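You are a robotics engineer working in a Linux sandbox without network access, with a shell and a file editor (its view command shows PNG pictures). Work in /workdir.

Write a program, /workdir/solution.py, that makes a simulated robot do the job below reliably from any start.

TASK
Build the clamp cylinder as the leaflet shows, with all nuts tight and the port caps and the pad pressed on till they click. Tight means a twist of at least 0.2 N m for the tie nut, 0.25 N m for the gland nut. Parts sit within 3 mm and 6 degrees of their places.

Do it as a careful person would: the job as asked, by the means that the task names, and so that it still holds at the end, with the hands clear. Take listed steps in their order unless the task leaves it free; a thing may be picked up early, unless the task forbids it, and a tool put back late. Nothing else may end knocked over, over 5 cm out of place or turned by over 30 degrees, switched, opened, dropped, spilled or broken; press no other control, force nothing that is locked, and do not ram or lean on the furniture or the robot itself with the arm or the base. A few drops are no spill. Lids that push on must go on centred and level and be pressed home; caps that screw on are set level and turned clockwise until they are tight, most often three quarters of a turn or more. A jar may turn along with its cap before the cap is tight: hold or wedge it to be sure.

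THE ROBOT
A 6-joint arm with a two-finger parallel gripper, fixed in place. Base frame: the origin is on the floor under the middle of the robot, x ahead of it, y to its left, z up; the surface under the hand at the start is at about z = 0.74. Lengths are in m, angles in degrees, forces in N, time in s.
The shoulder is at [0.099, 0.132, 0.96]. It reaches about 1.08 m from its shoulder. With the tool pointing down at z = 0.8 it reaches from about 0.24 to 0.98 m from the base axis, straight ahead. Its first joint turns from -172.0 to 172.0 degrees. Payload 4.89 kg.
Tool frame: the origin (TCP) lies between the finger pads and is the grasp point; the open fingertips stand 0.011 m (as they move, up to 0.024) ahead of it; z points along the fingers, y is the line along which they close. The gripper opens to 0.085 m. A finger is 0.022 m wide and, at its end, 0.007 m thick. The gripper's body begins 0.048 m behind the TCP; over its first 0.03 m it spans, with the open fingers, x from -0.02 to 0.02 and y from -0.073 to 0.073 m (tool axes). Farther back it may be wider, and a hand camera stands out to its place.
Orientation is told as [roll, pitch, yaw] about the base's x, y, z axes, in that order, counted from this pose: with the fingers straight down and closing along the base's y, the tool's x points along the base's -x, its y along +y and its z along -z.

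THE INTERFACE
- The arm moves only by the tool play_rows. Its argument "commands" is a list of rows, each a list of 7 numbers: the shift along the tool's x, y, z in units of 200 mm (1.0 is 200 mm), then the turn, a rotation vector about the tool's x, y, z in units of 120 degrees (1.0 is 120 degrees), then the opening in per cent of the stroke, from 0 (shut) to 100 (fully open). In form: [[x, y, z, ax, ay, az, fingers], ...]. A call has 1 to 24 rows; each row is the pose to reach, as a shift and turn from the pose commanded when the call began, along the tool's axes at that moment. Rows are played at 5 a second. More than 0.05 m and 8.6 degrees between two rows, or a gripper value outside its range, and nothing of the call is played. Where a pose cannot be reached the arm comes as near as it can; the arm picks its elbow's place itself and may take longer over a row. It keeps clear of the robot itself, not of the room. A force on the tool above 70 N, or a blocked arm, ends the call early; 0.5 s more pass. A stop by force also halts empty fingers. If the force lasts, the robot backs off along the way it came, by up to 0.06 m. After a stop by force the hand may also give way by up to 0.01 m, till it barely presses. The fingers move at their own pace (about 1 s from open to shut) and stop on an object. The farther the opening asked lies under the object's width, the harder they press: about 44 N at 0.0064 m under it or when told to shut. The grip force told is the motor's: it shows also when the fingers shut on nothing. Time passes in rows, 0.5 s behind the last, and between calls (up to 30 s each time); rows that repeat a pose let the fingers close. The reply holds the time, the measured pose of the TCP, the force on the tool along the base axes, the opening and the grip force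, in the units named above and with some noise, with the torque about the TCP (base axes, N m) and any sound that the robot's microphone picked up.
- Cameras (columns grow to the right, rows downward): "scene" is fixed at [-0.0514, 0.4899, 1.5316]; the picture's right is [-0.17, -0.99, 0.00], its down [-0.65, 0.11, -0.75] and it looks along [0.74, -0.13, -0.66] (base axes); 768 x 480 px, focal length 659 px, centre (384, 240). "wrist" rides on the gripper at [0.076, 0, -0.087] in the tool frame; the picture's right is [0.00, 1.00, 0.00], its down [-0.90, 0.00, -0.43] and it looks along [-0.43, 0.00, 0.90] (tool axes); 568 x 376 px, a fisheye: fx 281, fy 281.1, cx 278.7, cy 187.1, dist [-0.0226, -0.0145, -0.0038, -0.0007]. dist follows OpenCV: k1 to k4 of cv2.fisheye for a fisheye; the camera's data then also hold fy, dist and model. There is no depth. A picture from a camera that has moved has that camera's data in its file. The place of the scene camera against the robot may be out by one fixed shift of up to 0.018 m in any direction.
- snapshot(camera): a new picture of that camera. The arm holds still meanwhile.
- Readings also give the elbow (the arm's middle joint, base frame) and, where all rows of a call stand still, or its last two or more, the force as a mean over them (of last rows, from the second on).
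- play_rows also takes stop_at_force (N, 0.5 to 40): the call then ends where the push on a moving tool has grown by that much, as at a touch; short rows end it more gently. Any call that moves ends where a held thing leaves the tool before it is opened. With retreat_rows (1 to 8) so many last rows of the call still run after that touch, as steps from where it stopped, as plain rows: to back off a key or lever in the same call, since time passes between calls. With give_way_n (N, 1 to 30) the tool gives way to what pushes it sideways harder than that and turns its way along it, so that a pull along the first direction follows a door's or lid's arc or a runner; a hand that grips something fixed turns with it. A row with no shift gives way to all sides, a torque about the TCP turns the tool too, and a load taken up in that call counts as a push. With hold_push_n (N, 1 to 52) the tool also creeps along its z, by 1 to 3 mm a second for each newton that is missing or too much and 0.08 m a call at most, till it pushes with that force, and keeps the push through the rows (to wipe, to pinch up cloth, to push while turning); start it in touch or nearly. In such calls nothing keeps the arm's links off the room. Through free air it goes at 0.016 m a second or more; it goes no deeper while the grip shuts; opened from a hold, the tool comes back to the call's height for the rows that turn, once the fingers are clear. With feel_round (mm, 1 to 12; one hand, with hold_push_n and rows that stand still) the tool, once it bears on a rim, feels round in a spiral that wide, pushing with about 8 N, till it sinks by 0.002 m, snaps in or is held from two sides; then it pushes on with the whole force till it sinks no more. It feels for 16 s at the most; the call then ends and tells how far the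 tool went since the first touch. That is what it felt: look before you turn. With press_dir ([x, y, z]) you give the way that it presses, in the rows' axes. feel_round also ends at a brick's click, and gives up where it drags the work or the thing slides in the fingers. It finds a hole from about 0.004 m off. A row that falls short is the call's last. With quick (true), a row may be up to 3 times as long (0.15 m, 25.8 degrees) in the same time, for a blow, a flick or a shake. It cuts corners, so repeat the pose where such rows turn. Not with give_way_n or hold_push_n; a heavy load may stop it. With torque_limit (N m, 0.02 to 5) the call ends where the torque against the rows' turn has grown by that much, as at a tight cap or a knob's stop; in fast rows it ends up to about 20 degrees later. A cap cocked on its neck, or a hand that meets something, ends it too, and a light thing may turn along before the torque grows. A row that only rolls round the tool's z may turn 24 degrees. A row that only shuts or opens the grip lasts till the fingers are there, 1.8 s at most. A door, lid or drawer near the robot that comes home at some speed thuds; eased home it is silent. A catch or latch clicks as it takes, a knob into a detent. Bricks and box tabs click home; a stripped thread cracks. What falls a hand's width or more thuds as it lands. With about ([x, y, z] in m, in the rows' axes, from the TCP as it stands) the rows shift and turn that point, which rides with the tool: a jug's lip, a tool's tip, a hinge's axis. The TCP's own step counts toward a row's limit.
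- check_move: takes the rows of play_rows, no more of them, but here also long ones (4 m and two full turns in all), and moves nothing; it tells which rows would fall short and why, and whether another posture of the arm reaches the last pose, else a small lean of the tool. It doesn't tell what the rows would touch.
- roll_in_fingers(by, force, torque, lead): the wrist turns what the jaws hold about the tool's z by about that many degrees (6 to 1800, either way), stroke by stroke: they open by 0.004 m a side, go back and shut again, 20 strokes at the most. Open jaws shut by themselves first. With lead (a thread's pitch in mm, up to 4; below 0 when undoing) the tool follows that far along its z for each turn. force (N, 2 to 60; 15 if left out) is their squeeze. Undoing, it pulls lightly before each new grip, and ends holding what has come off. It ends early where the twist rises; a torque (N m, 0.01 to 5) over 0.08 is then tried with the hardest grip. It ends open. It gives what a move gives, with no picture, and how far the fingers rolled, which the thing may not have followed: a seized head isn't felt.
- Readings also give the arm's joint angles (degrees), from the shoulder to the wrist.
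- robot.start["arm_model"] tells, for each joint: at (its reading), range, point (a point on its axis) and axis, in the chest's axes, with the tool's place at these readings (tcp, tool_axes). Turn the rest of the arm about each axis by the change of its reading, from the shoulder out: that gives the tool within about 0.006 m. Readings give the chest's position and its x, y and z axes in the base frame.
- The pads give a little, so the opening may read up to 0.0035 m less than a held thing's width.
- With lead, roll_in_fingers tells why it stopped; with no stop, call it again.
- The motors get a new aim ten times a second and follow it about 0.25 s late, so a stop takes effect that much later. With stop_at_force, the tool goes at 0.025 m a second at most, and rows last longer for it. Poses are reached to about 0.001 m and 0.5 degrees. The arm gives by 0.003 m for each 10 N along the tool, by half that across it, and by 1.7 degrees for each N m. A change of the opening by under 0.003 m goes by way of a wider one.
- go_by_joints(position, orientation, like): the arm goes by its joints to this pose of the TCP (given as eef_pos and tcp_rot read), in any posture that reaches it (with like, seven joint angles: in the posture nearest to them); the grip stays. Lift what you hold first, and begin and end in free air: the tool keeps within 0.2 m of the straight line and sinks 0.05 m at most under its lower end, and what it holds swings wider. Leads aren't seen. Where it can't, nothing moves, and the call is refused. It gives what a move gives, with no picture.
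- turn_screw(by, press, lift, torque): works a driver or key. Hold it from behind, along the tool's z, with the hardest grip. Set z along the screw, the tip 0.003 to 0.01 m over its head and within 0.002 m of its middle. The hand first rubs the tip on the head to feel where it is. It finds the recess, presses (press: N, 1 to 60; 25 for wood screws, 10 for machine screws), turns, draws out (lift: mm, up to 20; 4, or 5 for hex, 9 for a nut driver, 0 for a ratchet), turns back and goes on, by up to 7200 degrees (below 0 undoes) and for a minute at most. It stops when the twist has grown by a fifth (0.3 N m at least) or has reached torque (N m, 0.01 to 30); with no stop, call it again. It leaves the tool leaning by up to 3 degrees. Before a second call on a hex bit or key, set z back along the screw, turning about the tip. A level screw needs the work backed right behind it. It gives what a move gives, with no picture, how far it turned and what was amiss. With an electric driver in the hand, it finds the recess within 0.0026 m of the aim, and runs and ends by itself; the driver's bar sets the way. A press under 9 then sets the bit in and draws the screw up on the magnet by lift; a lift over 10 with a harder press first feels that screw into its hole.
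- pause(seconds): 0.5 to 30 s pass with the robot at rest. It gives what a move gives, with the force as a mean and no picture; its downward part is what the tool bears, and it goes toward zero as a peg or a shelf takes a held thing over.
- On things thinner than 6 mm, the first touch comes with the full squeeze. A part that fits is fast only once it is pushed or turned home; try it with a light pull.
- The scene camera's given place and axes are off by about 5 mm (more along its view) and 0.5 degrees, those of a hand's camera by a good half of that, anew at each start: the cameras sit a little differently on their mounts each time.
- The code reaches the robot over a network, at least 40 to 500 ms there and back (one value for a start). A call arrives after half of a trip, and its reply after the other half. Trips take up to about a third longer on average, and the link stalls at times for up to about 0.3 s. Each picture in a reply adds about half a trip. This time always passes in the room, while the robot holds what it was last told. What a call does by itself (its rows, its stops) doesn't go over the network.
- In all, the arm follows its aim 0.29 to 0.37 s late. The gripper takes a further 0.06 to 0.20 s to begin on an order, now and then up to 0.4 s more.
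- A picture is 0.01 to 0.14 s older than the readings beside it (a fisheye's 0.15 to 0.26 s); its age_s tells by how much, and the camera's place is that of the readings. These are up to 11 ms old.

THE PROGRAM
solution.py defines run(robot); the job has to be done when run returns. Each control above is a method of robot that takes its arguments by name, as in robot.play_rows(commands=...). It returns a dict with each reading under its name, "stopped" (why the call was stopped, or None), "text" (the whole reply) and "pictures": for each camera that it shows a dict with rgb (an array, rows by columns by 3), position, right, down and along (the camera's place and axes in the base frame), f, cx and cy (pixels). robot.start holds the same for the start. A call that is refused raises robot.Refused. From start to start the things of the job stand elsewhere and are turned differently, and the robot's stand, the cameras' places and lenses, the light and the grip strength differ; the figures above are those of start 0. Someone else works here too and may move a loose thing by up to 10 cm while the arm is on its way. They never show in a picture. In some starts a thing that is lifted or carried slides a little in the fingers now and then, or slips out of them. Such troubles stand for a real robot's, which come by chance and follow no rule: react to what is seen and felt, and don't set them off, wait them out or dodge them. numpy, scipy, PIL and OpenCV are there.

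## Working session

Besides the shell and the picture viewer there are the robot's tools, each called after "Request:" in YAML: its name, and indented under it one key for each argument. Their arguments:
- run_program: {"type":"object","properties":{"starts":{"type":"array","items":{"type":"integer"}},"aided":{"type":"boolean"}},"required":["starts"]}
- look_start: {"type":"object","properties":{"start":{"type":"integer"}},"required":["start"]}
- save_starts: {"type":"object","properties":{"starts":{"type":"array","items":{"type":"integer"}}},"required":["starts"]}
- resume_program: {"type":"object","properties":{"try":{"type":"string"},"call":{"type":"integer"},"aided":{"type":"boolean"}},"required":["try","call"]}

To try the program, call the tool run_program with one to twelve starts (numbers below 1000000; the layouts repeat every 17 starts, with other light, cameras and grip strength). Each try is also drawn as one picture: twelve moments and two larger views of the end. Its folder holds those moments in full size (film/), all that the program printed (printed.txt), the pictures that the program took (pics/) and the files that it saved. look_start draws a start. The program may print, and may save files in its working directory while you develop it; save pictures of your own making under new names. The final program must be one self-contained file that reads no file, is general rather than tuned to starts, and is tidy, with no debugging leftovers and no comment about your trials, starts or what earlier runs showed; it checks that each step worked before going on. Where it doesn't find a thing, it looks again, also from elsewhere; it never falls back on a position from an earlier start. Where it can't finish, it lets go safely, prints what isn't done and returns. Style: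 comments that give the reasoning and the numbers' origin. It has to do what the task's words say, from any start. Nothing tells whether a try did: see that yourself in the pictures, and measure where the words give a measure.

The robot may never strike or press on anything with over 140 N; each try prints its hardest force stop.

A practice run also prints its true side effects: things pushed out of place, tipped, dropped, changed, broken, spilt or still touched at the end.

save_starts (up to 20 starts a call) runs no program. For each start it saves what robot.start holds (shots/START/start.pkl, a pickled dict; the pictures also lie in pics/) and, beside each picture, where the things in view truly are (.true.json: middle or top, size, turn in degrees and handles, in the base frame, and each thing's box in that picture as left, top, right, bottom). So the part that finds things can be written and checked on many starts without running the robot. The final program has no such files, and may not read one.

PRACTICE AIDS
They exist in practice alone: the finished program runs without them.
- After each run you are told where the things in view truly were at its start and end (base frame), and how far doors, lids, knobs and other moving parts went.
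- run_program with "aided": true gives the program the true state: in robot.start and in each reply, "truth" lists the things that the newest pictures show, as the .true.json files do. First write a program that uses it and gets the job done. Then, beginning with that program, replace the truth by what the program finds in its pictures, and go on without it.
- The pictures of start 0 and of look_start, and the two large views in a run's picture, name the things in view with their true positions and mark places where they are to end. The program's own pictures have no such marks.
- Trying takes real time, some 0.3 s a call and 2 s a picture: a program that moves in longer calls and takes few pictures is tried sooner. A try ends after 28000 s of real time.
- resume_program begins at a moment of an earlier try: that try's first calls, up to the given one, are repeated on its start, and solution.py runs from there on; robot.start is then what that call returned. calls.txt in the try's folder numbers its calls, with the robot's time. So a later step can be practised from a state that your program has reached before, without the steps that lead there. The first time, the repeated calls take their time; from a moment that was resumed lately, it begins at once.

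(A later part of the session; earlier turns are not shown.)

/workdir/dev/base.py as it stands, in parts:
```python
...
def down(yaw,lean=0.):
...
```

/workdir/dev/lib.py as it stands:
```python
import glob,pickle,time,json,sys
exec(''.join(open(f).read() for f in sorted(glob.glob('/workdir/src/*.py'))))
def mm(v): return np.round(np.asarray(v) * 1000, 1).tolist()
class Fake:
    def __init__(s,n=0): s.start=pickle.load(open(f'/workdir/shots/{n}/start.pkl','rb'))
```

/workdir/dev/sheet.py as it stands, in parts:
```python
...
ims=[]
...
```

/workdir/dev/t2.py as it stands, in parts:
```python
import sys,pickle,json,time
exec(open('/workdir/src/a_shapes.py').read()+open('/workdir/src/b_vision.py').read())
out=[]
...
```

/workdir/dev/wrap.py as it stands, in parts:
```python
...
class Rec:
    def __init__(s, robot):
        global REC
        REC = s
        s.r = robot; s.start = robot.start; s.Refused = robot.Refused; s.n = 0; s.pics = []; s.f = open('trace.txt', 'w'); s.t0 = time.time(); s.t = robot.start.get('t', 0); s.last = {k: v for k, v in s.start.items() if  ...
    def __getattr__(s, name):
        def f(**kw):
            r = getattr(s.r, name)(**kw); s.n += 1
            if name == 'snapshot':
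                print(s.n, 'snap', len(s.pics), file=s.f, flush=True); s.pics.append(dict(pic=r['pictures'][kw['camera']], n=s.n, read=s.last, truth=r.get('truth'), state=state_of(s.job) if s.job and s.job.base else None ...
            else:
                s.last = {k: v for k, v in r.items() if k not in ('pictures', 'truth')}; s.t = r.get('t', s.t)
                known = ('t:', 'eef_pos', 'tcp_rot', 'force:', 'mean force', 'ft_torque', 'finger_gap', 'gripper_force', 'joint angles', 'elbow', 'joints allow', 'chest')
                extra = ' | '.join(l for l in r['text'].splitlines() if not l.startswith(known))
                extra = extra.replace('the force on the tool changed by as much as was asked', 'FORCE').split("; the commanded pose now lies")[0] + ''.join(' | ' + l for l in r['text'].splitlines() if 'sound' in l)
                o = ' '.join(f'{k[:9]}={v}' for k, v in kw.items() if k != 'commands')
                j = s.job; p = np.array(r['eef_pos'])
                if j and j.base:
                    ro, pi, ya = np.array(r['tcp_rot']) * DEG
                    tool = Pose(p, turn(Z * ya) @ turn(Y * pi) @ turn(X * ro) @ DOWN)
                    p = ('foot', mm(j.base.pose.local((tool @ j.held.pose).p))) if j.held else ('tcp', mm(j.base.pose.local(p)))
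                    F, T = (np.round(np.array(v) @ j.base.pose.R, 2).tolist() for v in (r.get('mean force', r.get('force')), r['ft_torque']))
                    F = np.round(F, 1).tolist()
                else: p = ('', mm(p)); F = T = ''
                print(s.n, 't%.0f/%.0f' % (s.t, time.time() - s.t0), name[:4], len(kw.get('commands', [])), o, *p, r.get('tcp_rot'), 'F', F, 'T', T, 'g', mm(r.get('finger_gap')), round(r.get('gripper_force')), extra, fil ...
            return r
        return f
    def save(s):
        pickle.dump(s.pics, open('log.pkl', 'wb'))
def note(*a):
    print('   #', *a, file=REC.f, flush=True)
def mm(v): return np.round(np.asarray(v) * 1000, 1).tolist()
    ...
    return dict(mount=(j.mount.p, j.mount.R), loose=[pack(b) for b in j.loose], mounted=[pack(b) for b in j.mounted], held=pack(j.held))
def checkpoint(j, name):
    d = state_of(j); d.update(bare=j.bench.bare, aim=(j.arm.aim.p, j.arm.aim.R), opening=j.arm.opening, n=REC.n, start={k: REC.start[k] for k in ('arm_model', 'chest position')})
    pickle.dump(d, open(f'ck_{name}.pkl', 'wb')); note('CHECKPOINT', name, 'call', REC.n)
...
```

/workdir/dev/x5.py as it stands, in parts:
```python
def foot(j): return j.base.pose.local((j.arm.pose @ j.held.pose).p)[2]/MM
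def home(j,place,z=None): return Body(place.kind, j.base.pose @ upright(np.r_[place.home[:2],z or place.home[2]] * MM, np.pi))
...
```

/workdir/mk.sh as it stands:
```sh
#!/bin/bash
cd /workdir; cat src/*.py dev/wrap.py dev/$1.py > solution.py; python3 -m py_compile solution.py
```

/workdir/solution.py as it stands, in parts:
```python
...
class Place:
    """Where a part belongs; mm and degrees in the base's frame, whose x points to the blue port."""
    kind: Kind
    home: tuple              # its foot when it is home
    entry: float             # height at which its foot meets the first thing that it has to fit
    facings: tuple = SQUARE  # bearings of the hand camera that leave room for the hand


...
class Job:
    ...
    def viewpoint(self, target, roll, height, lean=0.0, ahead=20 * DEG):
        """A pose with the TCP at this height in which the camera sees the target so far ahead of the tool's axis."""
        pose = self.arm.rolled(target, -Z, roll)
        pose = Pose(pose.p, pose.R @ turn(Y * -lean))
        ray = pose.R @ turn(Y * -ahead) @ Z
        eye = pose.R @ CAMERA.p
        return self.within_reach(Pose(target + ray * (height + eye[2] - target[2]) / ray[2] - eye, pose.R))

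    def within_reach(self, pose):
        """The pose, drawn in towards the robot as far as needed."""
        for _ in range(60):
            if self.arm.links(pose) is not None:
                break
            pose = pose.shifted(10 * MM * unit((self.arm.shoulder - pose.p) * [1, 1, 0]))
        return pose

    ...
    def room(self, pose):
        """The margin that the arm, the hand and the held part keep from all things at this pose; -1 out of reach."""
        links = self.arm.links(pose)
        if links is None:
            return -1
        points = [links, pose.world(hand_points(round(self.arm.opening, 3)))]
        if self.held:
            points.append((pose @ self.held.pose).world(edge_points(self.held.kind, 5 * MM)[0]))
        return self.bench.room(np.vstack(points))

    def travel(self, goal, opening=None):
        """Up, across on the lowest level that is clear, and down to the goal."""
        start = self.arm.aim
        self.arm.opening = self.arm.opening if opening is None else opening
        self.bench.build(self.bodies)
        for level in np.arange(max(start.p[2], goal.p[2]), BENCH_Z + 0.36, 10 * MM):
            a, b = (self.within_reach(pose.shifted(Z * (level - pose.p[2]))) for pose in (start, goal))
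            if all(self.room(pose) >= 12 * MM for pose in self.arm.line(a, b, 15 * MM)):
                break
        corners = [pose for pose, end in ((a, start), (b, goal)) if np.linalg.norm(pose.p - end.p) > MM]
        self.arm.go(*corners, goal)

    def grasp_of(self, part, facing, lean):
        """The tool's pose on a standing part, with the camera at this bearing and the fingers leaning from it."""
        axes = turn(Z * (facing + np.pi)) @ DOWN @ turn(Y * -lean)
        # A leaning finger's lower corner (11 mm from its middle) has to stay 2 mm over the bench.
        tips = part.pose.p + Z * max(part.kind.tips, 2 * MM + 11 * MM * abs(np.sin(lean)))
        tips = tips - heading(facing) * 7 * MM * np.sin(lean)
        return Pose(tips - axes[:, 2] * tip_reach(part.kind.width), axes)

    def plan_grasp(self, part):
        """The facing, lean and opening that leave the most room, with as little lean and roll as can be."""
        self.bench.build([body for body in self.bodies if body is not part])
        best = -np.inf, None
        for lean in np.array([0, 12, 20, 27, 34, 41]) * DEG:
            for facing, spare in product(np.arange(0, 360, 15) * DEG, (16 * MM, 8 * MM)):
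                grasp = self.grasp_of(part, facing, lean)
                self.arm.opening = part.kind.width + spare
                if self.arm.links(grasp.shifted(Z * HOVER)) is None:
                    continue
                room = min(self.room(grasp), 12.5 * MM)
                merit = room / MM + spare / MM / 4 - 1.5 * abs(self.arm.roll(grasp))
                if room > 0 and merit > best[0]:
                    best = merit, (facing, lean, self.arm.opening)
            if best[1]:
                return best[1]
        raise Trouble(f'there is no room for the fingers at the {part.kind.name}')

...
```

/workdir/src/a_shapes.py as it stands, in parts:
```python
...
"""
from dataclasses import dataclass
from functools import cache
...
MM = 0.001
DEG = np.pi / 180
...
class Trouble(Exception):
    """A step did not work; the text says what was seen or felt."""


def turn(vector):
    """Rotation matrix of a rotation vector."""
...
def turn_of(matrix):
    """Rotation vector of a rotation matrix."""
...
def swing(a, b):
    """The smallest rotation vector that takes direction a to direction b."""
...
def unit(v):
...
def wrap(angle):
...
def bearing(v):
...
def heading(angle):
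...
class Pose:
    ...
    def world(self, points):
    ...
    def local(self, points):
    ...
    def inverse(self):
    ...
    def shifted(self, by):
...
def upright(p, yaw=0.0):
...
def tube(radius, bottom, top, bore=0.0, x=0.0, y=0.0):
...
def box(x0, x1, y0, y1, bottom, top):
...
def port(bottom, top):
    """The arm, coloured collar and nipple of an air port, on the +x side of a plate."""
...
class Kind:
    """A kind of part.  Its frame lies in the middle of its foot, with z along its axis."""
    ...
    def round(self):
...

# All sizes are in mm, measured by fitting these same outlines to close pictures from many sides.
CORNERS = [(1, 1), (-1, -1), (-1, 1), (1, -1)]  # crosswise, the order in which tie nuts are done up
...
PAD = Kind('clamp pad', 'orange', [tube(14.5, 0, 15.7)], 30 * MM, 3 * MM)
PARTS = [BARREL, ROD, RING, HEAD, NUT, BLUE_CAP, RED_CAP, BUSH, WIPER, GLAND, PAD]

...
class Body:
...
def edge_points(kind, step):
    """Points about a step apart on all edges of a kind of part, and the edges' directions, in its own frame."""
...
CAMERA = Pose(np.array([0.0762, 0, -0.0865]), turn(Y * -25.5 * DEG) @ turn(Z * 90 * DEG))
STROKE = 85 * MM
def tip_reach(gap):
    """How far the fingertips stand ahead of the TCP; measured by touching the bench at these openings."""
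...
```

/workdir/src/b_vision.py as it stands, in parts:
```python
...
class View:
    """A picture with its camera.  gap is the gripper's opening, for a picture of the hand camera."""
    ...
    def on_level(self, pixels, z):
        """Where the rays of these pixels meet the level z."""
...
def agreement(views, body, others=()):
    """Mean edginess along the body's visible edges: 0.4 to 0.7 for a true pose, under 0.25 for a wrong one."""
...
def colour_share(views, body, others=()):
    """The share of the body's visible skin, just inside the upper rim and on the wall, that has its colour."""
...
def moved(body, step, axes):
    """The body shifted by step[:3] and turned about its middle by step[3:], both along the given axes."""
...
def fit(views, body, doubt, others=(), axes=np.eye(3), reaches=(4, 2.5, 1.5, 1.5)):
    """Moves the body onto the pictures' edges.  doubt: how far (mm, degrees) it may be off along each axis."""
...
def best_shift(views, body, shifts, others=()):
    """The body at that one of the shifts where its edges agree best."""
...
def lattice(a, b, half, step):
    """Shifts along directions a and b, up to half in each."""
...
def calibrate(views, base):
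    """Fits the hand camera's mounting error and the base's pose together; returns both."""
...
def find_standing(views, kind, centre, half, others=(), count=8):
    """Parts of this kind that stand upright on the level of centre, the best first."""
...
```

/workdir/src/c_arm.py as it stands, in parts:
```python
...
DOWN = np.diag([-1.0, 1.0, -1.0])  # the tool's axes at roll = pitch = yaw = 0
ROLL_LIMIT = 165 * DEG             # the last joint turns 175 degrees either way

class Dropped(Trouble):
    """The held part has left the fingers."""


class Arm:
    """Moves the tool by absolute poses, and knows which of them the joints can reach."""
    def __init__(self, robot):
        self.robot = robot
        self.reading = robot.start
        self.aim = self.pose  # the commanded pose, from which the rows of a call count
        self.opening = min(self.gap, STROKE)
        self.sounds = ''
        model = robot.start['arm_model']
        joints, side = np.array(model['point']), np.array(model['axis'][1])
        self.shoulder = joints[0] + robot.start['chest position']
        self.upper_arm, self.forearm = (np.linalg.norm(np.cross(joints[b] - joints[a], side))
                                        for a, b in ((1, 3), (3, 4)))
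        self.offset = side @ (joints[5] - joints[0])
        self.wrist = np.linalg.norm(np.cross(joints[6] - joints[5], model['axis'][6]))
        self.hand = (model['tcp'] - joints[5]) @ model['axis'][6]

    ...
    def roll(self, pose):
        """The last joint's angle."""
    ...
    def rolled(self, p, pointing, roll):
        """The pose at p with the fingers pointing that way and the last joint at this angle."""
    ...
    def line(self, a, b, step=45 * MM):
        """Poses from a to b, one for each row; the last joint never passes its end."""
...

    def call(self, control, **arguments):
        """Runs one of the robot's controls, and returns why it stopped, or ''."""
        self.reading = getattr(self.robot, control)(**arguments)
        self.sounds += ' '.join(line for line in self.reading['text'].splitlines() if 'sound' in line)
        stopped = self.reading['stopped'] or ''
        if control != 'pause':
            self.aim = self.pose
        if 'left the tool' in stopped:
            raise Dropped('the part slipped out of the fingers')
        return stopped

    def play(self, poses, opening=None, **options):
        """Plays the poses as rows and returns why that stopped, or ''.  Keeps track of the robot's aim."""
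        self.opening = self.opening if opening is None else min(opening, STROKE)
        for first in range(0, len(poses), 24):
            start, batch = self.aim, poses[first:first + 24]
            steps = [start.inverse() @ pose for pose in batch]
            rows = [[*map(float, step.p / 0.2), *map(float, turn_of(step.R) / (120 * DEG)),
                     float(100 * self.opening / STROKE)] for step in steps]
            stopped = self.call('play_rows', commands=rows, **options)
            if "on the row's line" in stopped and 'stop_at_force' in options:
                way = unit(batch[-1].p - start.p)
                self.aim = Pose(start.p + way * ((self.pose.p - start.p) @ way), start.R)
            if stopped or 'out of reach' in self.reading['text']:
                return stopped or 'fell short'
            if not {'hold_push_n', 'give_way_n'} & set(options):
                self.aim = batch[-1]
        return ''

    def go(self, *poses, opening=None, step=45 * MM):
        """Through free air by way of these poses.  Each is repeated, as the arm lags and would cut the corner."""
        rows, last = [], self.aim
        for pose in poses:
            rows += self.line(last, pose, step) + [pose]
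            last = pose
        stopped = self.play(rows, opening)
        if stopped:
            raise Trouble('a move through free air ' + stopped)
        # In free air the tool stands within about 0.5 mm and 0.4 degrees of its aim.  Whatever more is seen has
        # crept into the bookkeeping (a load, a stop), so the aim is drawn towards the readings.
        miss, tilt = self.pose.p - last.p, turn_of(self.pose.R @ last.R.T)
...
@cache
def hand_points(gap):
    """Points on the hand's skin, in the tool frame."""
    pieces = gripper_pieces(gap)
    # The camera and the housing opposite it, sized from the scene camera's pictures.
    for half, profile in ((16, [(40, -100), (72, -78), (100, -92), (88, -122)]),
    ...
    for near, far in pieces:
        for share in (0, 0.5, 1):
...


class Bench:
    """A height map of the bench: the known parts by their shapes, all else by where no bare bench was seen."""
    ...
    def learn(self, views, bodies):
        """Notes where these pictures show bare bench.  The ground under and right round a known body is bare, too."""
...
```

```bash
cd /workdir && python3 - <<'EOF'
import re
p='src/a_shapes.py'; s=open(p).read()
a=s.index("# All sizes are in mm"); b=s.index("PARTS = [")
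s=s[:a]+'''# All sizes are in mm, measured by fitting these same outlines to close pictures from many sides.  The lower rims
# are given as they show against their shadows, which is up to 1.6 mm off the foot.
CORNERS = [(1, 1), (-1, -1), (-1, 1), (1, -1)]  # crosswise, the order in which tie nuts are done up
TIE = 39.1                                      # tie rods stand at (+-TIE, +-TIE)
BASE = Kind('base', 'steel',
            [tube(23.6, 25.5, 31), box(-50.7, 50.7, -50.7, 50.7, 10.7, 25.5), box(-99, 99, -59.5, 59.5, 0, 10.7)]
            + [tube(3.7, 25.5, 105.5, x=i * TIE, y=j * TIE) for i, j in CORNERS]
            + [tube(6.2, 10.7, 14.3, x=i * 85.3, y=j * 45.1) for i, j in CORNERS] + port(10.7, 24.4))
BARREL = Kind('barrel', 'yellow', [tube(29.1, -0.5, 54.7, 26)], 58 * MM, 30 * MM)
ROD = Kind('piston rod', 'steel', [tube(24.1, 0, 19.5), tube(7.8, 19.5, 116.4), tube(4.7, 116.4, 125)],
           16 * MM, 85 * MM)
RING = Kind('stop ring', 'steel', [tube(15.9, 1.4, 16, 8.5)], 32 * MM, 3 * MM)
HEAD = Kind('head', 'steel',
            [tube(17.1, 20.2, 34.3, 12.9), box(-51, 51, -51, 51, 4.6, 20.2)]
            + [tube(4.7, 20.19, 20.2, x=i * TIE, y=j * TIE) for i, j in CORNERS] + port(4.6, 19.3),
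            34.5 * MM, 22 * MM)
NUT = Kind('tie nut', 'steel', [tube(12.6, -1, 15.4, 4.3)], 26 * MM, 4.5 * MM)
BLUE_CAP = Kind('blue port cap', 'blue', [tube(9.2, 0.8, 13.8)], 19 * MM, 3.5 * MM)
RED_CAP = Kind('red port cap', 'red', [tube(9.2, 0.8, 13.8)], 19 * MM, 3.5 * MM)
BUSH = Kind('gland bush', 'yellow', [tube(16.1, 15.4, 24, 8.8), tube(11.4, 0, 15.4, 8.8)], 33 * MM, 17 * MM)
WIPER = Kind('wiper', 'green', [tube(14.3, 0, 10.9, 8.9)], 29 * MM, 2 * MM)
GLAND = Kind('gland nut', 'steel', [tube(22.4, -1.6, 31.8, 9.5)], 46 * MM, 12 * MM)
PAD = Kind('clamp pad', 'orange', [tube(14.4, -1.2, 15.7)], 30 * MM, 3 * MM)
'''+s[b:]
open(p,'w').write(s)

p='src/c_arm.py'; s=open(p).read()
s=s.replace('''class Dropped(Trouble):
    """The held part has left the fingers."""


''','')
s=s.replace('''        self.sounds = ''
        model''','''        self.bite = 0.0       # the gap between the fingers while they carry a part, else 0
        self.sounds = ''
        model''')
a=s.index("    def call(self, control"); b=s.index("@cache\ndef hand_points")
s=s[:a]+'''    def call(self, control, **arguments):
        """Runs one of the robot's controls, and returns why it stopped, or ''."""
        self.reading = getattr(self.robot, control)(**arguments)
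        self.sounds += ' '.join(line for line in self.reading['text'].splitlines() if 'heard' in line)
        if control != 'pause':
            self.aim = self.pose
        stopped = self.reading['stopped'] or ''
        if self.bite and (self.gap < self.bite - 4 * MM or 'left the' in stopped):
            raise Trouble('it slipped out of the fingers')
        return stopped

    def play(self, poses, opening=None, **options):
        """Plays the poses as rows, with one opening or one for each, and returns why that stopped, or ''."""
        openings = np.broadcast_to(self.opening if opening is None else opening, len(poses)).clip(0, STROKE)
        self.opening = openings[-1]
        for first in range(0, len(poses), 24):
            start, batch = self.aim, poses[first:first + 24]
            steps = [start.inverse() @ pose for pose in batch]
            rows = [np.r_[step.p / 0.2, turn_of(step.R) / (120 * DEG), 100 * gap / STROKE].round(7).tolist()
                    for step, gap in zip(steps, openings[first:])]
            stopped = self.call('play_rows', commands=rows, **options)
            # The robot does not tell its aim: it is the last row, or after a touch the nearest point of the rows'
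            # line, or after anything else the measured pose.
            if "on the row's line" in stopped and 'stop_at_force' in options:
                way = unit(batch[-1].p - start.p)
                self.aim = Pose(start.p + way * ((self.pose.p - start.p) @ way), start.R)
            if stopped or 'out of reach' in self.reading['text']:
                return stopped or 'fell short'
            if 'hold_push_n' not in options:
                self.aim = batch[-1]
        return ''

    def go(self, *poses, opening=None, step=45 * MM):
        """Through free air by way of these poses.  Each is repeated, as the arm lags and would cut the corner."""
        rows, last = [], self.aim
        for pose in poses:
            rows += self.line(last, pose, step) + [pose]
            last = pose
        stopped = self.play(rows, opening)
        if stopped:
            raise Trouble(f'a move through free air ended early ({stopped})')
        # Fast moves end up to 1.7 mm off their aim; anything more has crept into the bookkeeping at a stop.
        if np.linalg.norm(self.pose.p - last.p) > 3 * MM:
            self.aim = self.pose

    def go_exactly(self, pose):
        """Slow rows end within 0.5 mm and 0.2 degrees of their aim, so what is left shows where the aim truly is."""
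        for _ in range(4):
            self.go(pose, step=2 * MM)
            miss, tilt = self.pose.p - pose.p, turn_of(self.pose.R @ pose.R.T)
            if np.hypot(*miss[:2]) < 0.7 * MM and abs(miss[2]) < MM and np.linalg.norm(tilt) < 0.5 * DEG:
                break
            self.aim = Pose(pose.p + 0.7 * miss, turn(0.7 * tilt) @ pose.R)

    def feel(self, shift, force, step=2 * MM):
        """Moves by the shift until something pushes back with this force; returns whether it did."""
        n = max(1, int(np.ceil(np.linalg.norm(shift) / step)))
        poses = [self.aim.shifted(shift * (i + 1) / n) for i in range(n)]
        return bool(self.play(poses + poses[-1:], stop_at_force=force))

    def rolls(self, angle, step):
        """Rows that turn the tool about its own axis, clockwise as seen from above."""
        n = max(1, int(np.ceil(abs(angle) / step)))
        return [Pose(self.aim.p, self.aim.R @ turn(Z * angle * (i + 1) / n)) for i in range(n)]

    def roll_by(self, angle, step, **options):
        poses = self.rolls(angle, step)
        return self.play(poses + poses[-1:], **options)

    def regrip(self, pose, wide, tight):
        """Opens, rolls to a pose on the same axis, and shuts.  A row that only rolls may turn 24 degrees."""
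        rolls = self.rolls(self.roll(pose) - self.roll(self.aim), 23.9 * DEG)
        poses = [self.aim, *rolls, *self.line(rolls[-1], pose), pose, pose, pose]
        stopped = self.play(poses, [wide] * (len(poses) - 1) + [tight])
        if stopped:
            raise Trouble(f'the fingers did not get round the nut ({stopped})')

    def grip(self, opening):
        self.bite = 0.0
        self.play([self.aim] * 2, opening)

    def relax(self):
        """Aims at where the tool is, so that it does not spring when the fingers open."""
        self.play([self.pose] * 2)


'''+s[b:]
open(p,'w').write(s)
EOF
grep -n "aim = self.pose" src/c_arm.py
```

```text
15:        self.aim = self.pose  # the commanded pose, from which the rows of a call count
88:            self.aim = self.pose
126:            self.aim = self.pose
```

```bash
cd /workdir && cat > src/d_job.py <<'EOF'


# ------------------------------------------------------------------------------------------------ the leaflet

@dataclass(frozen=True)
class Thread:
    pitch: float  # mm
    turn: float   # degrees from the first touch until the nut is tight
    swing: float  # degrees that the hand can roll either way without meeting the piston rod or the wrist's end
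    twist: float  # N m that the wrist has to show: what the job asks, and a margin for the sensor's noise


@dataclass(frozen=True, eq=False)
class Place:
    """Where a part belongs; mm and degrees in the base's frame, whose x points to the blue port."""
    kind: Kind
    home: tuple                          # its foot when it is home
    entry: float                         # height at which its foot meets the first thing that it has to fit
    touch: float                         # height at which lowering it ends
    facings: tuple = (0, 90, 180, 270)   # bearings of the hand camera that leave room for the hand
    thread: Thread = None
    clicks: bool = False


# The leaflet's steps, with the heights as they were felt on the parts.  The stop ring is let go just over the
# barrel and slides down the rod: lower down, the palm would meet the rod's end.
TIE_THREAD, GLAND_THREAD = Thread(1.25, 2240, 60, 0.28), Thread(1.55, 1450, 120, 0.34)
LEAFLET = [[Place(BARREL, (0, 0, 26.3), 31.5, 26.3)],
           [Place(ROD, (0, 0, 31.9), 81, 31.9)],
           [Place(RING, (0, 0, 51.4), 157, 88)],
           [Place(HEAD, (0, 0, 76.9), 101, 77.2)],
           [Place(NUT, (i * TIE, j * TIE, 96.8), 105.5, 104.5, (45 * i * j, 45 * i * j + 180), TIE_THREAD)
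            for i, j in CORNERS],
           [Place(BLUE_CAP, (76.2, 0, 29), 36.7, 30.3, (0,), clicks=True),
            Place(RED_CAP, (-76.2, 0, 99.8), 108.3, 101.2, clicks=True)],
           [Place(BUSH, (0, 0, 95.3), 157, 95.3)],
           [Place(WIPER, (0, 0, 119), 157, 119)],
           [Place(GLAND, (0, 0, 104.2), 157, 109.8, thread=GLAND_THREAD)],
           [Place(PAD, (0, 0, 148.4), 157, 149, clicks=True)]]


# ------------------------------------------------------------------------------------------------ the job

BENCH_Z = 0.74
HOVER = 60 * MM     # over a grasp: the fingertips clear every part, and the camera sees the one below them
OVERLOOK = 0.195    # height of the TCP over the bench at which the fingertips clear the finished cylinder
CONVINCING = 0.3    # see agreement()
TRIES = 8


class Job:
    def __init__(self, robot):
        self.robot = robot
        self.arm = Arm(robot)
        self.mount = Pose(np.zeros(3), np.eye(3))
        self.base = self.bench = None
        self.loose = []    # parts on the bench
        self.placed = {}   # the part at each place that is done
        self.held = None   # the part in the fingers, in the tool frame
        self.surveys = 0

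    @property
    def mounted(self):
        return [self.base, *self.placed.values()]

    @property
    def bodies(self):
        return self.loose + self.mounted

    @property
    def carried(self):
        return Body(self.held.kind, self.arm.pose @ self.held.pose)

    def height(self, body):
        """Of its foot over the bench, in mm."""
        return self.base.pose.local(body.pose.p)[2] / MM

    def at(self, place, height=None):
        """The part on its place, at home or at this height.  The head's port points away from the base's."""
        foot = np.r_[place.home[:2], place.home[2] if height is None else height] * MM
        return Body(place.kind, self.base.pose @ upright(foot, np.pi))

    # ---- looking

    def look(self, camera='wrist'):
        picture = self.robot.snapshot(camera=camera)['pictures'][camera]
        return View(picture, self.arm.gap, self.mount) if camera == 'wrist' else View(picture)

    def viewpoint(self, target, roll, height, lean=0.0, ahead=20 * DEG):
        """A pose with the TCP at this height in which the camera sees the target so far ahead of the tool's axis."""
        pose = self.arm.rolled(target, -Z, roll)
        pose = Pose(pose.p, pose.R @ turn(Y * -lean))
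        ray = pose.R @ turn(Y * -ahead) @ Z
        eye = pose.R @ CAMERA.p
        return self.within_reach(Pose(target + ray * (height + eye[2] - target[2]) / ray[2] - eye, pose.R))

    def within_reach(self, pose):
        """The pose, drawn in towards the robot as far as needed."""
        for _ in range(60):
            if self.arm.links(pose) is not None:
                break
            pose = pose.shifted(10 * MM * unit((self.arm.shoulder - pose.p) * [1, 1, 0]))
        return pose

    def base_sightings(self):
        """Where the base may be: as the scene camera shows it, or else as the hand camera does on a sweep."""
        scene = self.look('scene')
        middle = scene.on_level(scene.centre, BENCH_Z)
        yield from find_standing([scene], BASE, middle, 0.45, count=6)[:2]
        for shift in sorted(lattice(X, Y, 0.25, 0.25), key=np.linalg.norm):
            self.arm.go(self.viewpoint(middle + shift, 0, BENCH_Z + 0.3, ahead=12 * DEG), opening=STROKE)
            yield from find_standing([self.look()], BASE, middle + shift, 0.25, count=6)[:1]

    def find_base(self):
        """Finds the base, and calibrates the hand camera on it from four sides."""
        for rough in self.base_sightings():
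            poses = [self.viewpoint(rough.pose.p + Z * 0.04, roll * DEG, BENCH_Z + 0.175, lean * DEG)
                     for roll, lean in ((-120, 0), (-40, 15), (40, -15), (120, 0))]
            above = poses[0].shifted(Z * 0.125)
            self.arm.go(above, opening=STROKE)
            found = find_standing([self.look()], BASE, rough.pose.p, 0.06, count=3)
            if not found or found[0].score < CONVINCING:
                continue
            views = []
            for pose in poses:
                self.arm.go(pose)
                views.append(self.look())
            mount, base = calibrate(views, found[0])
            note('base', mm(base.pose.p), round(rough.score, 2), round(found[0].score, 2), round(base.score, 2))
            if base.score > CONVINCING:
                self.mount, self.base, self.bench = mount, base, Bench(base.pose.p)
                self.bench.learn(views, [base])
                return
            self.arm.go(above)
        raise Trouble('the base is nowhere to be seen')

    def survey(self):
        """Finds the parts on the bench from four places over it.  The next survey looks from another side."""
        side = bearing(self.base.pose.R[:, 1]) + (0, 60, -60)[self.surveys % 3] * DEG
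        self.surveys += 1
        views = []
        for x, y in ((-0.22, -0.03), (-0.22, 0.2), (0.22, 0.2), (0.22, -0.03)):
            target = self.base.pose.world([x, y, 0])
            roll = wrap(bearing(self.arm.rolled(target, -Z, 0).R[:, 0]) - side)
            self.travel(self.viewpoint(target, roll, BENCH_Z + 0.3, ahead=12 * DEG), STROKE)
            views.append(self.look())
        wanted = Counter(place.kind for step in LEAFLET for place in step if place not in self.placed)
        found = [body for kind in wanted
                 for body in find_standing(views, kind, self.base.pose.world([0, 0.07, 0]), 0.5, self.mounted)]
        self.loose = []
        for body in sorted(found, key=lambda body: -body.score):
            apart = all(np.linalg.norm(body.pose.p - other.pose.p) > 20 * MM for other in self.bodies)
            if body.score > CONVINCING and wanted[body.kind] and apart:
                wanted[body.kind] -= 1
                self.loose.append(body)
        note('survey', [(b.kind.name, round(b.score, 2)) for b in self.loose][-3:], 'missing', [k.name for k in +wanted])
        self.bench.learn(views, self.bodies)

    def confirm(self, part, leeway):
        """Looks whether a part is still where it was seen, and notes its place more exactly."""
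        views = [self.look()]
        near = best_shift(views, part, lattice(X, Y, 8 * MM, MM), self.bodies)
        others = [body for body in self.bodies if body is not part]
        seen = fit(views, near, (3, 3, 0, 0, 0, 0 if part.kind.round else 3), others)
        note('confirm', part.kind.name, mm(seen.pose.p - part.pose.p), round(seen.score, 2), round(colour_share(views, seen, others), 2))
        if (seen.score < CONVINCING or colour_share(views, seen, others) < 0.3
                or np.linalg.norm(seen.pose.p - part.pose.p) > leeway):
            raise Trouble('it is no longer where it was seen')
        part.pose = seen.pose

    def find_at(self, place):
        """The part, if it is seen at its place or anywhere on the way down to it."""
        over = self.grasp_of(self.at(place), self.facing(place), 0)
        self.travel(over.shifted(Z * (self.base.pose.p[2] + OVERLOOK - over.p[2])))
        views = [self.look()]
        others = [self.base] + [body for where, body in self.placed.items() if where is not place]
        doubt = (1.5, 1.5, 2, 0, 0, 0 if place.kind.round else 2)
        part = fit(views, self.at(place), doubt, others)
        if part.score < 0.4:
            on_the_way = max((self.at(place, z) for z in np.arange(place.home[2], place.entry + 2, 1.5)),
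                             key=lambda body: agreement(views, body, others))
            part = max(part, fit(views, on_the_way, doubt, others), key=lambda body: body.score)
        note('find_at', place.kind.name, mm(self.base.pose.local(part.pose.p)), round(part.score, 2), round(colour_share(views, part, others), 2))
        return part if part.score > CONVINCING else None

    def is_home(self, part, place):
        """Within 2.5 mm: the job allows 3, and the pictures are good to about 1."""
        return part is not None and np.linalg.norm(part.pose.p - self.at(place).pose.p) < 2.5 * MM

    # ---- carrying

    def room(self, pose):
        """The margin that the arm, the hand and the held part keep from all things at this pose; -1 out of reach."""
        links = self.arm.links(pose)
        if links is None:
            return -1
        points = [links, pose.world(hand_points(round(self.arm.opening, 3)))]
        if self.held:
            points.append((pose @ self.held.pose).world(edge_points(self.held.kind, 5 * MM)[0]))
        return self.bench.room(np.vstack(points))

    def travel(self, goal, opening=None):
        """Up, across on the lowest level that is clear, and down to the goal."""
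        start = self.arm.aim
        if np.linalg.norm((goal.p - start.p)[:2]) < 5 * MM and np.linalg.norm(turn_of(start.R.T @ goal.R)) < 5 * DEG:
            return self.arm.go(goal, opening=opening)
        before = self.arm.opening
        self.arm.opening = before if opening is None else opening
        self.bench.build(self.bodies)
        for level in np.arange(max(start.p[2], goal.p[2]), max(start.p[2], goal.p[2], BENCH_Z + 0.35) + MM, 10 * MM):
            a, b = (self.within_reach(pose.shifted(Z * (level - pose.p[2]))) for pose in (start, goal))
            if all(self.room(pose) >= 12 * MM for pose in self.arm.line(a, b, 15 * MM)):
                break
        corners = [pose for pose, end in ((a, start), (b, goal)) if np.linalg.norm(pose.p - end.p) > MM]
        self.arm.go(*corners, goal)

    def grasp_of(self, part, facing, lean):
        """The tool's pose on a standing part, with the camera at this bearing and the fingers leaning from it."""
        axes = turn(Z * (facing + np.pi)) @ DOWN @ turn(Y * -lean)
        # A leaning finger's lower corner (11 mm from its middle) has to stay 2 mm over the bench.
        tips = part.pose.p + Z * max(part.kind.tips, 2 * MM + 11 * MM * abs(np.sin(lean)))
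        tips = tips - heading(facing) * 7 * MM * np.sin(lean)
        return Pose(tips - axes[:, 2] * tip_reach(part.kind.width), axes)

    def facing(self, place):
        """The bearing of the camera at this place that keeps the wrist nearest to the middle of its range."""
        facings = bearing(self.base.pose.R[:, 0]) + np.array(place.facings) * DEG
        return min(facings, key=lambda facing: abs(self.arm.roll(self.grasp_of(self.at(place), facing, 0))))

    def plan_grasp(self, part, place):
        """The facing, lean and opening that leave the most room, with as little lean and roll as can be."""
        self.bench.build([body for body in self.bodies if body is not part])
        best = -np.inf, None
        for lean in np.array([0, 12, 20, 27, 34, 41]) * DEG:
            for facing, spare in product(np.arange(0, 360, 15) * DEG, (16 * MM, 8 * MM)):
                grasp = self.grasp_of(part, facing, lean)
                self.arm.opening = part.kind.width + spare
                if self.arm.links(grasp.shifted(Z * HOVER)) is None:
                    continue
                room = min(self.room(grasp), 12.5 * MM)
                merit = room / MM + spare / MM / 4 - 1.5 * abs(self.arm.roll(grasp))
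                if not part.kind.round and not lean:
                    # The head goes on in one way only, and hangs level if the fingers close in line with its port.
                    if abs(self.arm.roll(self.at(place).pose @ part.pose.inverse() @ grasp)) > ROLL_LIMIT - 15 * DEG:
                        continue
                    merit += 4 * abs(grasp.R[:, 1] @ part.pose.R[:, 0])
                if room > 0 and merit > best[0]:
                    best = merit, (facing, lean, self.arm.opening)
            if best[1]:
                return best[1]
        raise Trouble('there is no room for the fingers')

    def close_on(self, part, facing, lean):
        """From over the part: feels down round it, makes sure that it is between the fingers, and grips it."""
        grasp = self.grasp_of(part, facing, lean)
        self.arm.go_exactly(grasp.shifted(Z * (self.arm.aim.p[2] - grasp.p[2] - 8 * MM)))
        if self.arm.feel(grasp.p - self.arm.aim.p, 5, 4.5 * MM):
            raise Trouble('the fingers met something on the way down')
        self.confirm(part, 3.5 * MM)
        self.arm.grip(0)
        # The pads give, so the gap may read up to 3.5 mm under the part's width.
        if not -4.5 * MM < self.arm.gap - part.kind.width < 2.5 * MM:
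            raise Trouble(f'the fingers shut to {self.arm.gap / MM:.0f} mm')
        self.arm.bite = self.arm.gap
        self.held = Body(part.kind, self.arm.pose.inverse() @ part.pose)
        self.held.pose.p[1] = 0  # the fingers centre what they grip

    def take(self, place):
        """Picks up a part for this place, with the fingers straight down."""
        for _ in range(TRIES):
            parts = [body for body in self.loose if body.kind is place.kind]
            try:
                if not parts:
                    raise Trouble('it is not to be seen on the bench')
                part = min(parts, key=lambda body: np.linalg.norm(body.pose.p - self.arm.shoulder))
                facing, lean, opening = self.plan_grasp(part, place)
                self.travel(self.grasp_of(part, facing, lean).shifted(Z * HOVER), opening)
                self.confirm(part, 7 * MM)
                self.close_on(part, facing, lean)
                self.loose.remove(part)
                if not lean:
                    return
                self.set_down()
            except Trouble as trouble:
                print(f'{place.kind.name}: {trouble}; looking again')
                note('TROUBLE', trouble)
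                self.release(place.kind)
                self.survey()
        raise Failure(f'the {place.kind.name} could not be picked up')

    def set_down(self):
        """Stands the held part on the nearest free spot where the fingers can take it from straight above."""
        kind, now = self.held.kind, self.arm.aim @ self.held.pose
        level = self.arm.aim.turned(swing(now.pose.R[:, 2] if False else now.R[:, 2], Z), now.p)
        self.bench.build(self.bodies)
        spots = np.r_[now.p[:2], self.base.pose.p[2]] + lattice(X, Y, 0.3, 15 * MM)
        ring = np.vstack([heading(np.arange(16) * 22.5 * DEG) * r * (kind.width / 2 + 22 * MM) for r in (0.3, 0.65, 1)])
        for spot in sorted(spots, key=lambda spot: np.linalg.norm(spot - now.p)):
            goal = level.shifted(spot - now.p)
            if (self.arm.links(self.arm.rolled(spot + Z * 0.16, -Z, 0)) is not None
                    and self.bench.room(spot + ring) >= 12 * MM and self.room(goal) >= 5 * MM):
                break
        else:
            raise Trouble('there is no free spot to set it down')
        self.travel(goal.shifted(Z * 10 * MM))
        self.arm.feel(-Z * 16 * MM, 4, 1.5 * MM)
        part = self.carried
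        self.loose.append(Body(kind, upright([*part.pose.p[:2], self.base.pose.p[2]], bearing(part.pose.R[:, 0]))))
        self.release(kind)

    def release(self, kind):
        """Opens the fingers round a part of this kind, and lifts them off it."""
        self.held = None
        if self.arm.gap < kind.width + 5 * MM:
            self.arm.grip(kind.width + 10 * MM)
        self.arm.bite, self.arm.opening = 0.0, self.arm.gap
        if self.arm.aim.p[2] < BENCH_Z + 0.25:
            self.arm.go(self.within_reach(self.arm.aim.shifted(Z * (kind.height - kind.tips + 20 * MM))))

    def measure_held(self):
        """Looks how the part sits in the fingers; it may have slid or swivelled between the pads."""
        views, axes, part = [self.look()], self.arm.pose.R, self.carried
        spin = 0 if part.kind.round else 3
        firm = fit(views, part, (2, 1, 0, 0, 0, spin), self.bodies, axes)
        swivelled = (moved(part, np.r_[0, 0, 0, 0, tilt * DEG, 0], axes) for tilt in (0, -8, 8, -16, 16))
        slid = max((best_shift(views, body, lattice(axes[:, 0], axes[:, 2], 12 * MM, MM), self.bodies)
                    for body in swivelled), key=lambda body: body.score)
        free = max((fit(views, body, (3, 1, 4, 0.5, 4, spin), self.bodies, axes) for body in (firm, slid)),
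                   key=lambda body: body.score)
        # One picture tells the height to only about 1 mm, the grasp told it better: so unless the picture clearly
        # says otherwise, the part has kept its height and tilt.
        best = free if free.score > firm.score + 0.05 else firm
        for b in (firm, free):
            h = self.arm.pose.inverse() @ b.pose
            note('in hand', mm(h.p - self.held.pose.p), np.round(turn_of(h.R @ self.held.pose.R.T) / DEG, 1), round(b.score, 2), '*' * (b is best))
        if best.score < CONVINCING:
            raise Trouble('it is not to be made out between the fingers')
        self.held = Body(part.kind, self.arm.pose.inverse() @ best.pose)

    def first_facing(self, place):
        """A nut is put on with the wrist rolled back, ready for the first stroke."""
        return self.facing(place) + (place.thread.swing * DEG if place.thread else 0)

    def holding_at(self, place, height):
        """The tool's pose that has the held part on its place at this height."""
        goal = self.at(place, height).pose
        tool = goal @ self.held.pose.inverse()
        if place.kind.round:
            tool = tool.turned(Z * (self.first_facing(place) - bearing(tool.R[:, 0])), goal.p)
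        return tool

    def bring(self, place):
        """Carries the held part to just over its place."""
        self.travel(self.holding_at(place, place.entry + 16))
        self.measure_held()
        self.arm.go_exactly(self.holding_at(place, place.entry + 4))

    # ---- fitting

    def lower(self, place):
        """Lowers the held part till it bears.  If it stops on a rim, feels round for the way in."""
        end = place.touch - (0 if place.kind is RING else 7)
        for feel_round in (False, True):
            if feel_round:
                self.arm.play([self.arm.aim] * 2, hold_push_n=10, feel_round=3)
            self.arm.feel(Z * (end - self.height(self.carried)) * MM, 6)
            if self.height(self.carried) < place.touch + 2.5:
                return
        raise Trouble(f'it sticks {self.height(self.carried) - place.touch:.0f} mm too high')

    def is_fast(self):
        """Whether the held part stands a light pull."""
        self.arm.relax()
        fast = self.arm.feel(Z * 5 * MM, 4, 0.7 * MM)
        self.arm.relax()
        return fast

    def press(self, place):
        """Presses till it clicks.  The arm gives, so that each 4 mm add about 7 N."""
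        self.arm.sounds = ''
        self.lower(place)
        for _ in range(5):
            if self.arm.sounds:
                break
            self.arm.feel(-Z * 4 * MM, 15, 0.5 * MM)
        if not self.arm.sounds and not self.is_fast():
            raise Trouble('it does not click')
        self.arm.relax()

    def on_nut(self, place, left, rolled):
        """The tool on a nut that has so many degrees left to go, rolled to one end of its swing (-1 or 1)."""
        nut = self.at(place, place.home[2] + place.thread.pitch * max(left, 0) / 360)
        return self.grasp_of(nut, self.facing(place) - rolled * place.thread.swing * DEG, 0)

    def screw(self, place):
        """Starts a nut on its thread, and runs it down to a good half turn short of its seat."""
        thread, wide = place.thread, place.kind.width + 7 * MM
        stroke = 2 * thread.swing
        self.lower(place)
        self.arm.relax()
        self.arm.feel(-Z * 2 * MM, 10, MM)
        start, axis = self.arm.aim, self.carried.pose.p
        poses = [start.turned(-Z * angle * DEG, axis) for angle in np.arange(8, stroke + 1, 8)]
        if self.arm.play(poses + poses[-1:], torque_limit=0.15):
            self.arm.go(start)
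            raise Trouble('it binds at the start of its thread')
        if not self.is_fast():
            raise Trouble('its thread has not caught')
        self.held, left = None, thread.turn - stroke
        self.arm.grip(wide)
        self.arm.go_exactly(self.on_nut(place, left, 1))
        while left - stroke > 200:
            # A light grip (2 to 3 mm under the width) would slip before the thread came to harm.
            self.arm.regrip(self.on_nut(place, left - stroke / 2, -1), wide, place.kind.width - 4 * MM)
            if self.arm.roll_by(stroke * DEG, 23.9 * DEG, torque_limit=0.15):
                break
            left -= stroke

    def install(self, place):
        """Puts a part on its place, whatever happens to it on the way."""
        resting = None
        for _ in range(TRIES):
            fixed = not (place.thread or place.clicks)
            try:
                if resting:
                    self.travel(self.grasp_of(resting, self.first_facing(place), 0).shifted(Z * HOVER),
                                place.kind.width + 10 * MM)
                    self.close_on(resting, self.first_facing(place), 0)
                else:
                    if not self.held:
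                        self.take(place)
                    self.bring(place)
                (self.screw if place.thread else self.press if place.clicks else self.lower)(place)
                fixed = True
            except Trouble as trouble:
                print(f'{place.kind.name}: {trouble}')
                note('TROUBLE', trouble)
                resting = None
                if self.lift_off(place):
                    continue
            self.release(place.kind)
            resting = self.find_at(place)
            if fixed and resting and (place.thread or self.is_home(resting, place)):
                self.placed[place] = self.at(place)
                return
            if not resting:
                self.survey()
        raise Failure(f'the {place.kind.name} would not go on')

    def lift_off(self, place):
        """After a trouble: whether the part is still in the fingers, and has come up clear of its place."""
        if not self.held:
            return False
        try:
            self.arm.play([self.arm.aim] * 2)
            rise = place.entry + 10 - self.height(self.carried)
            return rise < 0 or not self.arm.feel(Z * rise * MM, 12, 3 * MM)
        except Trouble:
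            return False

    def do_up(self, place, twist):
        """Turns a nut on slowly till the wrist shows this twist, and returns by how many degrees."""
        wide, stroke, turned = place.kind.width + 7 * MM, 2 * place.thread.swing * DEG, 0.0
        grasp = self.on_nut(place, 100, -1)
        self.travel(grasp.shifted(Z * (place.kind.height + 12 * MM)), wide)
        self.arm.go_exactly(grasp.shifted(Z * (place.kind.height + 2 * MM)))
        if self.arm.feel(grasp.p - self.arm.aim.p, 6, 3 * MM):
            raise Trouble('the fingers met something on the way down')
        while turned < place.thread.turn * DEG:
            self.arm.regrip(grasp, wide, 0)
            if abs(self.arm.gap - place.kind.width) > 4 * MM:
                raise Trouble('it is not between the fingers')
            # The arm follows 0.3 s late: at 1.5 degrees a row it goes on by only 2 degrees after a stop.
            stopped = self.arm.roll_by(stroke, 1.5 * DEG, torque_limit=twist)
            reached = stopped and self.hold_twist(twist)
            turned += self.arm.roll(self.arm.pose) - self.arm.roll(grasp)
            if reached:
                self.release(place.kind)
                note('did up', round(turned / DEG, 1))
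                return turned / DEG
        raise Trouble('it turns on and on')

    def hold_twist(self, twist):
        """After a stop the wrist springs back; turns on in small steps till it shows the twist at rest."""
        for _ in range(15):
            self.arm.roll_by(0.6 * DEG, 0.3 * DEG)
            if self.arm.reading['ft_torque'][2] > twist:
                return True
        return False

    def tighten(self, places):
        """Snug first, so that the head stays level; then round after round till no nut turns any further."""
        twist = places[0].thread.twist
        for round_ in range(TRIES):
            try:
                turns = [self.do_up(place, twist if round_ else twist / 2) for place in places]
                if round_ and max(turns) < 8:
                    break
            except Trouble as trouble:
                print(f'{places[0].kind.name}: {trouble}')
                note('TROUBLE', trouble)
                self.release(places[0].kind)
        else:
            raise Failure(f'a {places[0].kind.name} does not get tight')
        for place in places:
            if not self.is_home(self.find_at(place), place):
                raise Failure(f'a {place.kind.name} is tight before it is home')

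    def build(self):
        self.find_base()
        self.survey()
        for step in LEAFLET:
            for place in step:
                self.install(place)
            if step[0].thread:
                self.tighten(step)
EOF
python3 - <<'EOF'
p='/workdir/src/d_job.py'; s=open(p).read()
s=s.replace("now.pose.R[:, 2] if False else now.R[:, 2]","now.R[:, 2]")
open(p,'w').write(s)
p='/workdir/src/a_shapes.py'; s=open(p).read()
s=s.replace('''from dataclasses import dataclass''','''from collections import Counter
from dataclasses import dataclass''')
s=s.replace('''    """A step did not work; the text says what was seen or felt."""
''','''    """A step did not work, and is worth another try; the text says what was seen or felt."""


class Failure(Exception):
    """A step did not work in any try."""
''')
open(p,'w').write(s)
p='/workdir/dev/wrap.py'; s=open(p).read()
a=s.index("def checkpoint"); s=s[:a]
s=s.replace("s.pics.append(dict(pic=r['pictures'][kw['camera']]","s.keep(dict(pic=r['pictures'][kw['camera']]").replace("print(s.n, 'snap', len(s.pics), file=s.f, flush=True)","print(s.n, 'snap', s.np, file=s.f, flush=True)").replace("s.pics = []","s.np = 0; s.log = open('log.pkl', 'wb'); s.truth = None")
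s=s.replace("""    def save(s):
        pickle.dump(s.pics, open('log.pkl', 'wb'))
""","""    def keep(s, d):
        pickle.dump(d, s.log); s.log.flush(); s.np += 1
        if d['truth'] and s.job and s.job.base:
            s.truth = d['truth']
""")
open(p,'w').write(s)
EOF
cat > dev/full.py <<'EOF'
def run(robot):
    r=Rec(robot); j=Job(r); r.job=j
    try:
        j.build(); print('DONE', round(r.t), 's', r.n, 'calls')
    except (Trouble, Failure) as e:
        print('FAILED',e); j.look(); j.look('scene')
EOF
cat >> dev/lib.py <<'EOF'
def note(*a): print('   #',*a)
def load(run):
    L=[]; f=open(glob.glob(f'/workdir/runs/{run}*/log.pkl')[0],'rb')
    while True:
        try: L.append(pickle.load(f))
        except EOFError: break
    return L[0] if isinstance(L[0],list) else L
EOF
sed -i "s#^L=pickle.load.*#exec(open('/workdir/dev/lib.py').read()); L=load(sys.argv[1])#" dev/sheet.py
./mk.sh full && python3 -c "
exec(open('/workdir/dev/lib.py').read())
L=load('011_start2'); print(L[9]['truth'][:3])"
```

```text
Traceback (most recent call last):
  File "<string>", line 3, in <module>
    L=load('011_start2'); print(L[9]['truth'][:3])
                                ~~~~~~~~~~~~~^^^^
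TypeError: 'NoneType' object is not subscriptable
```

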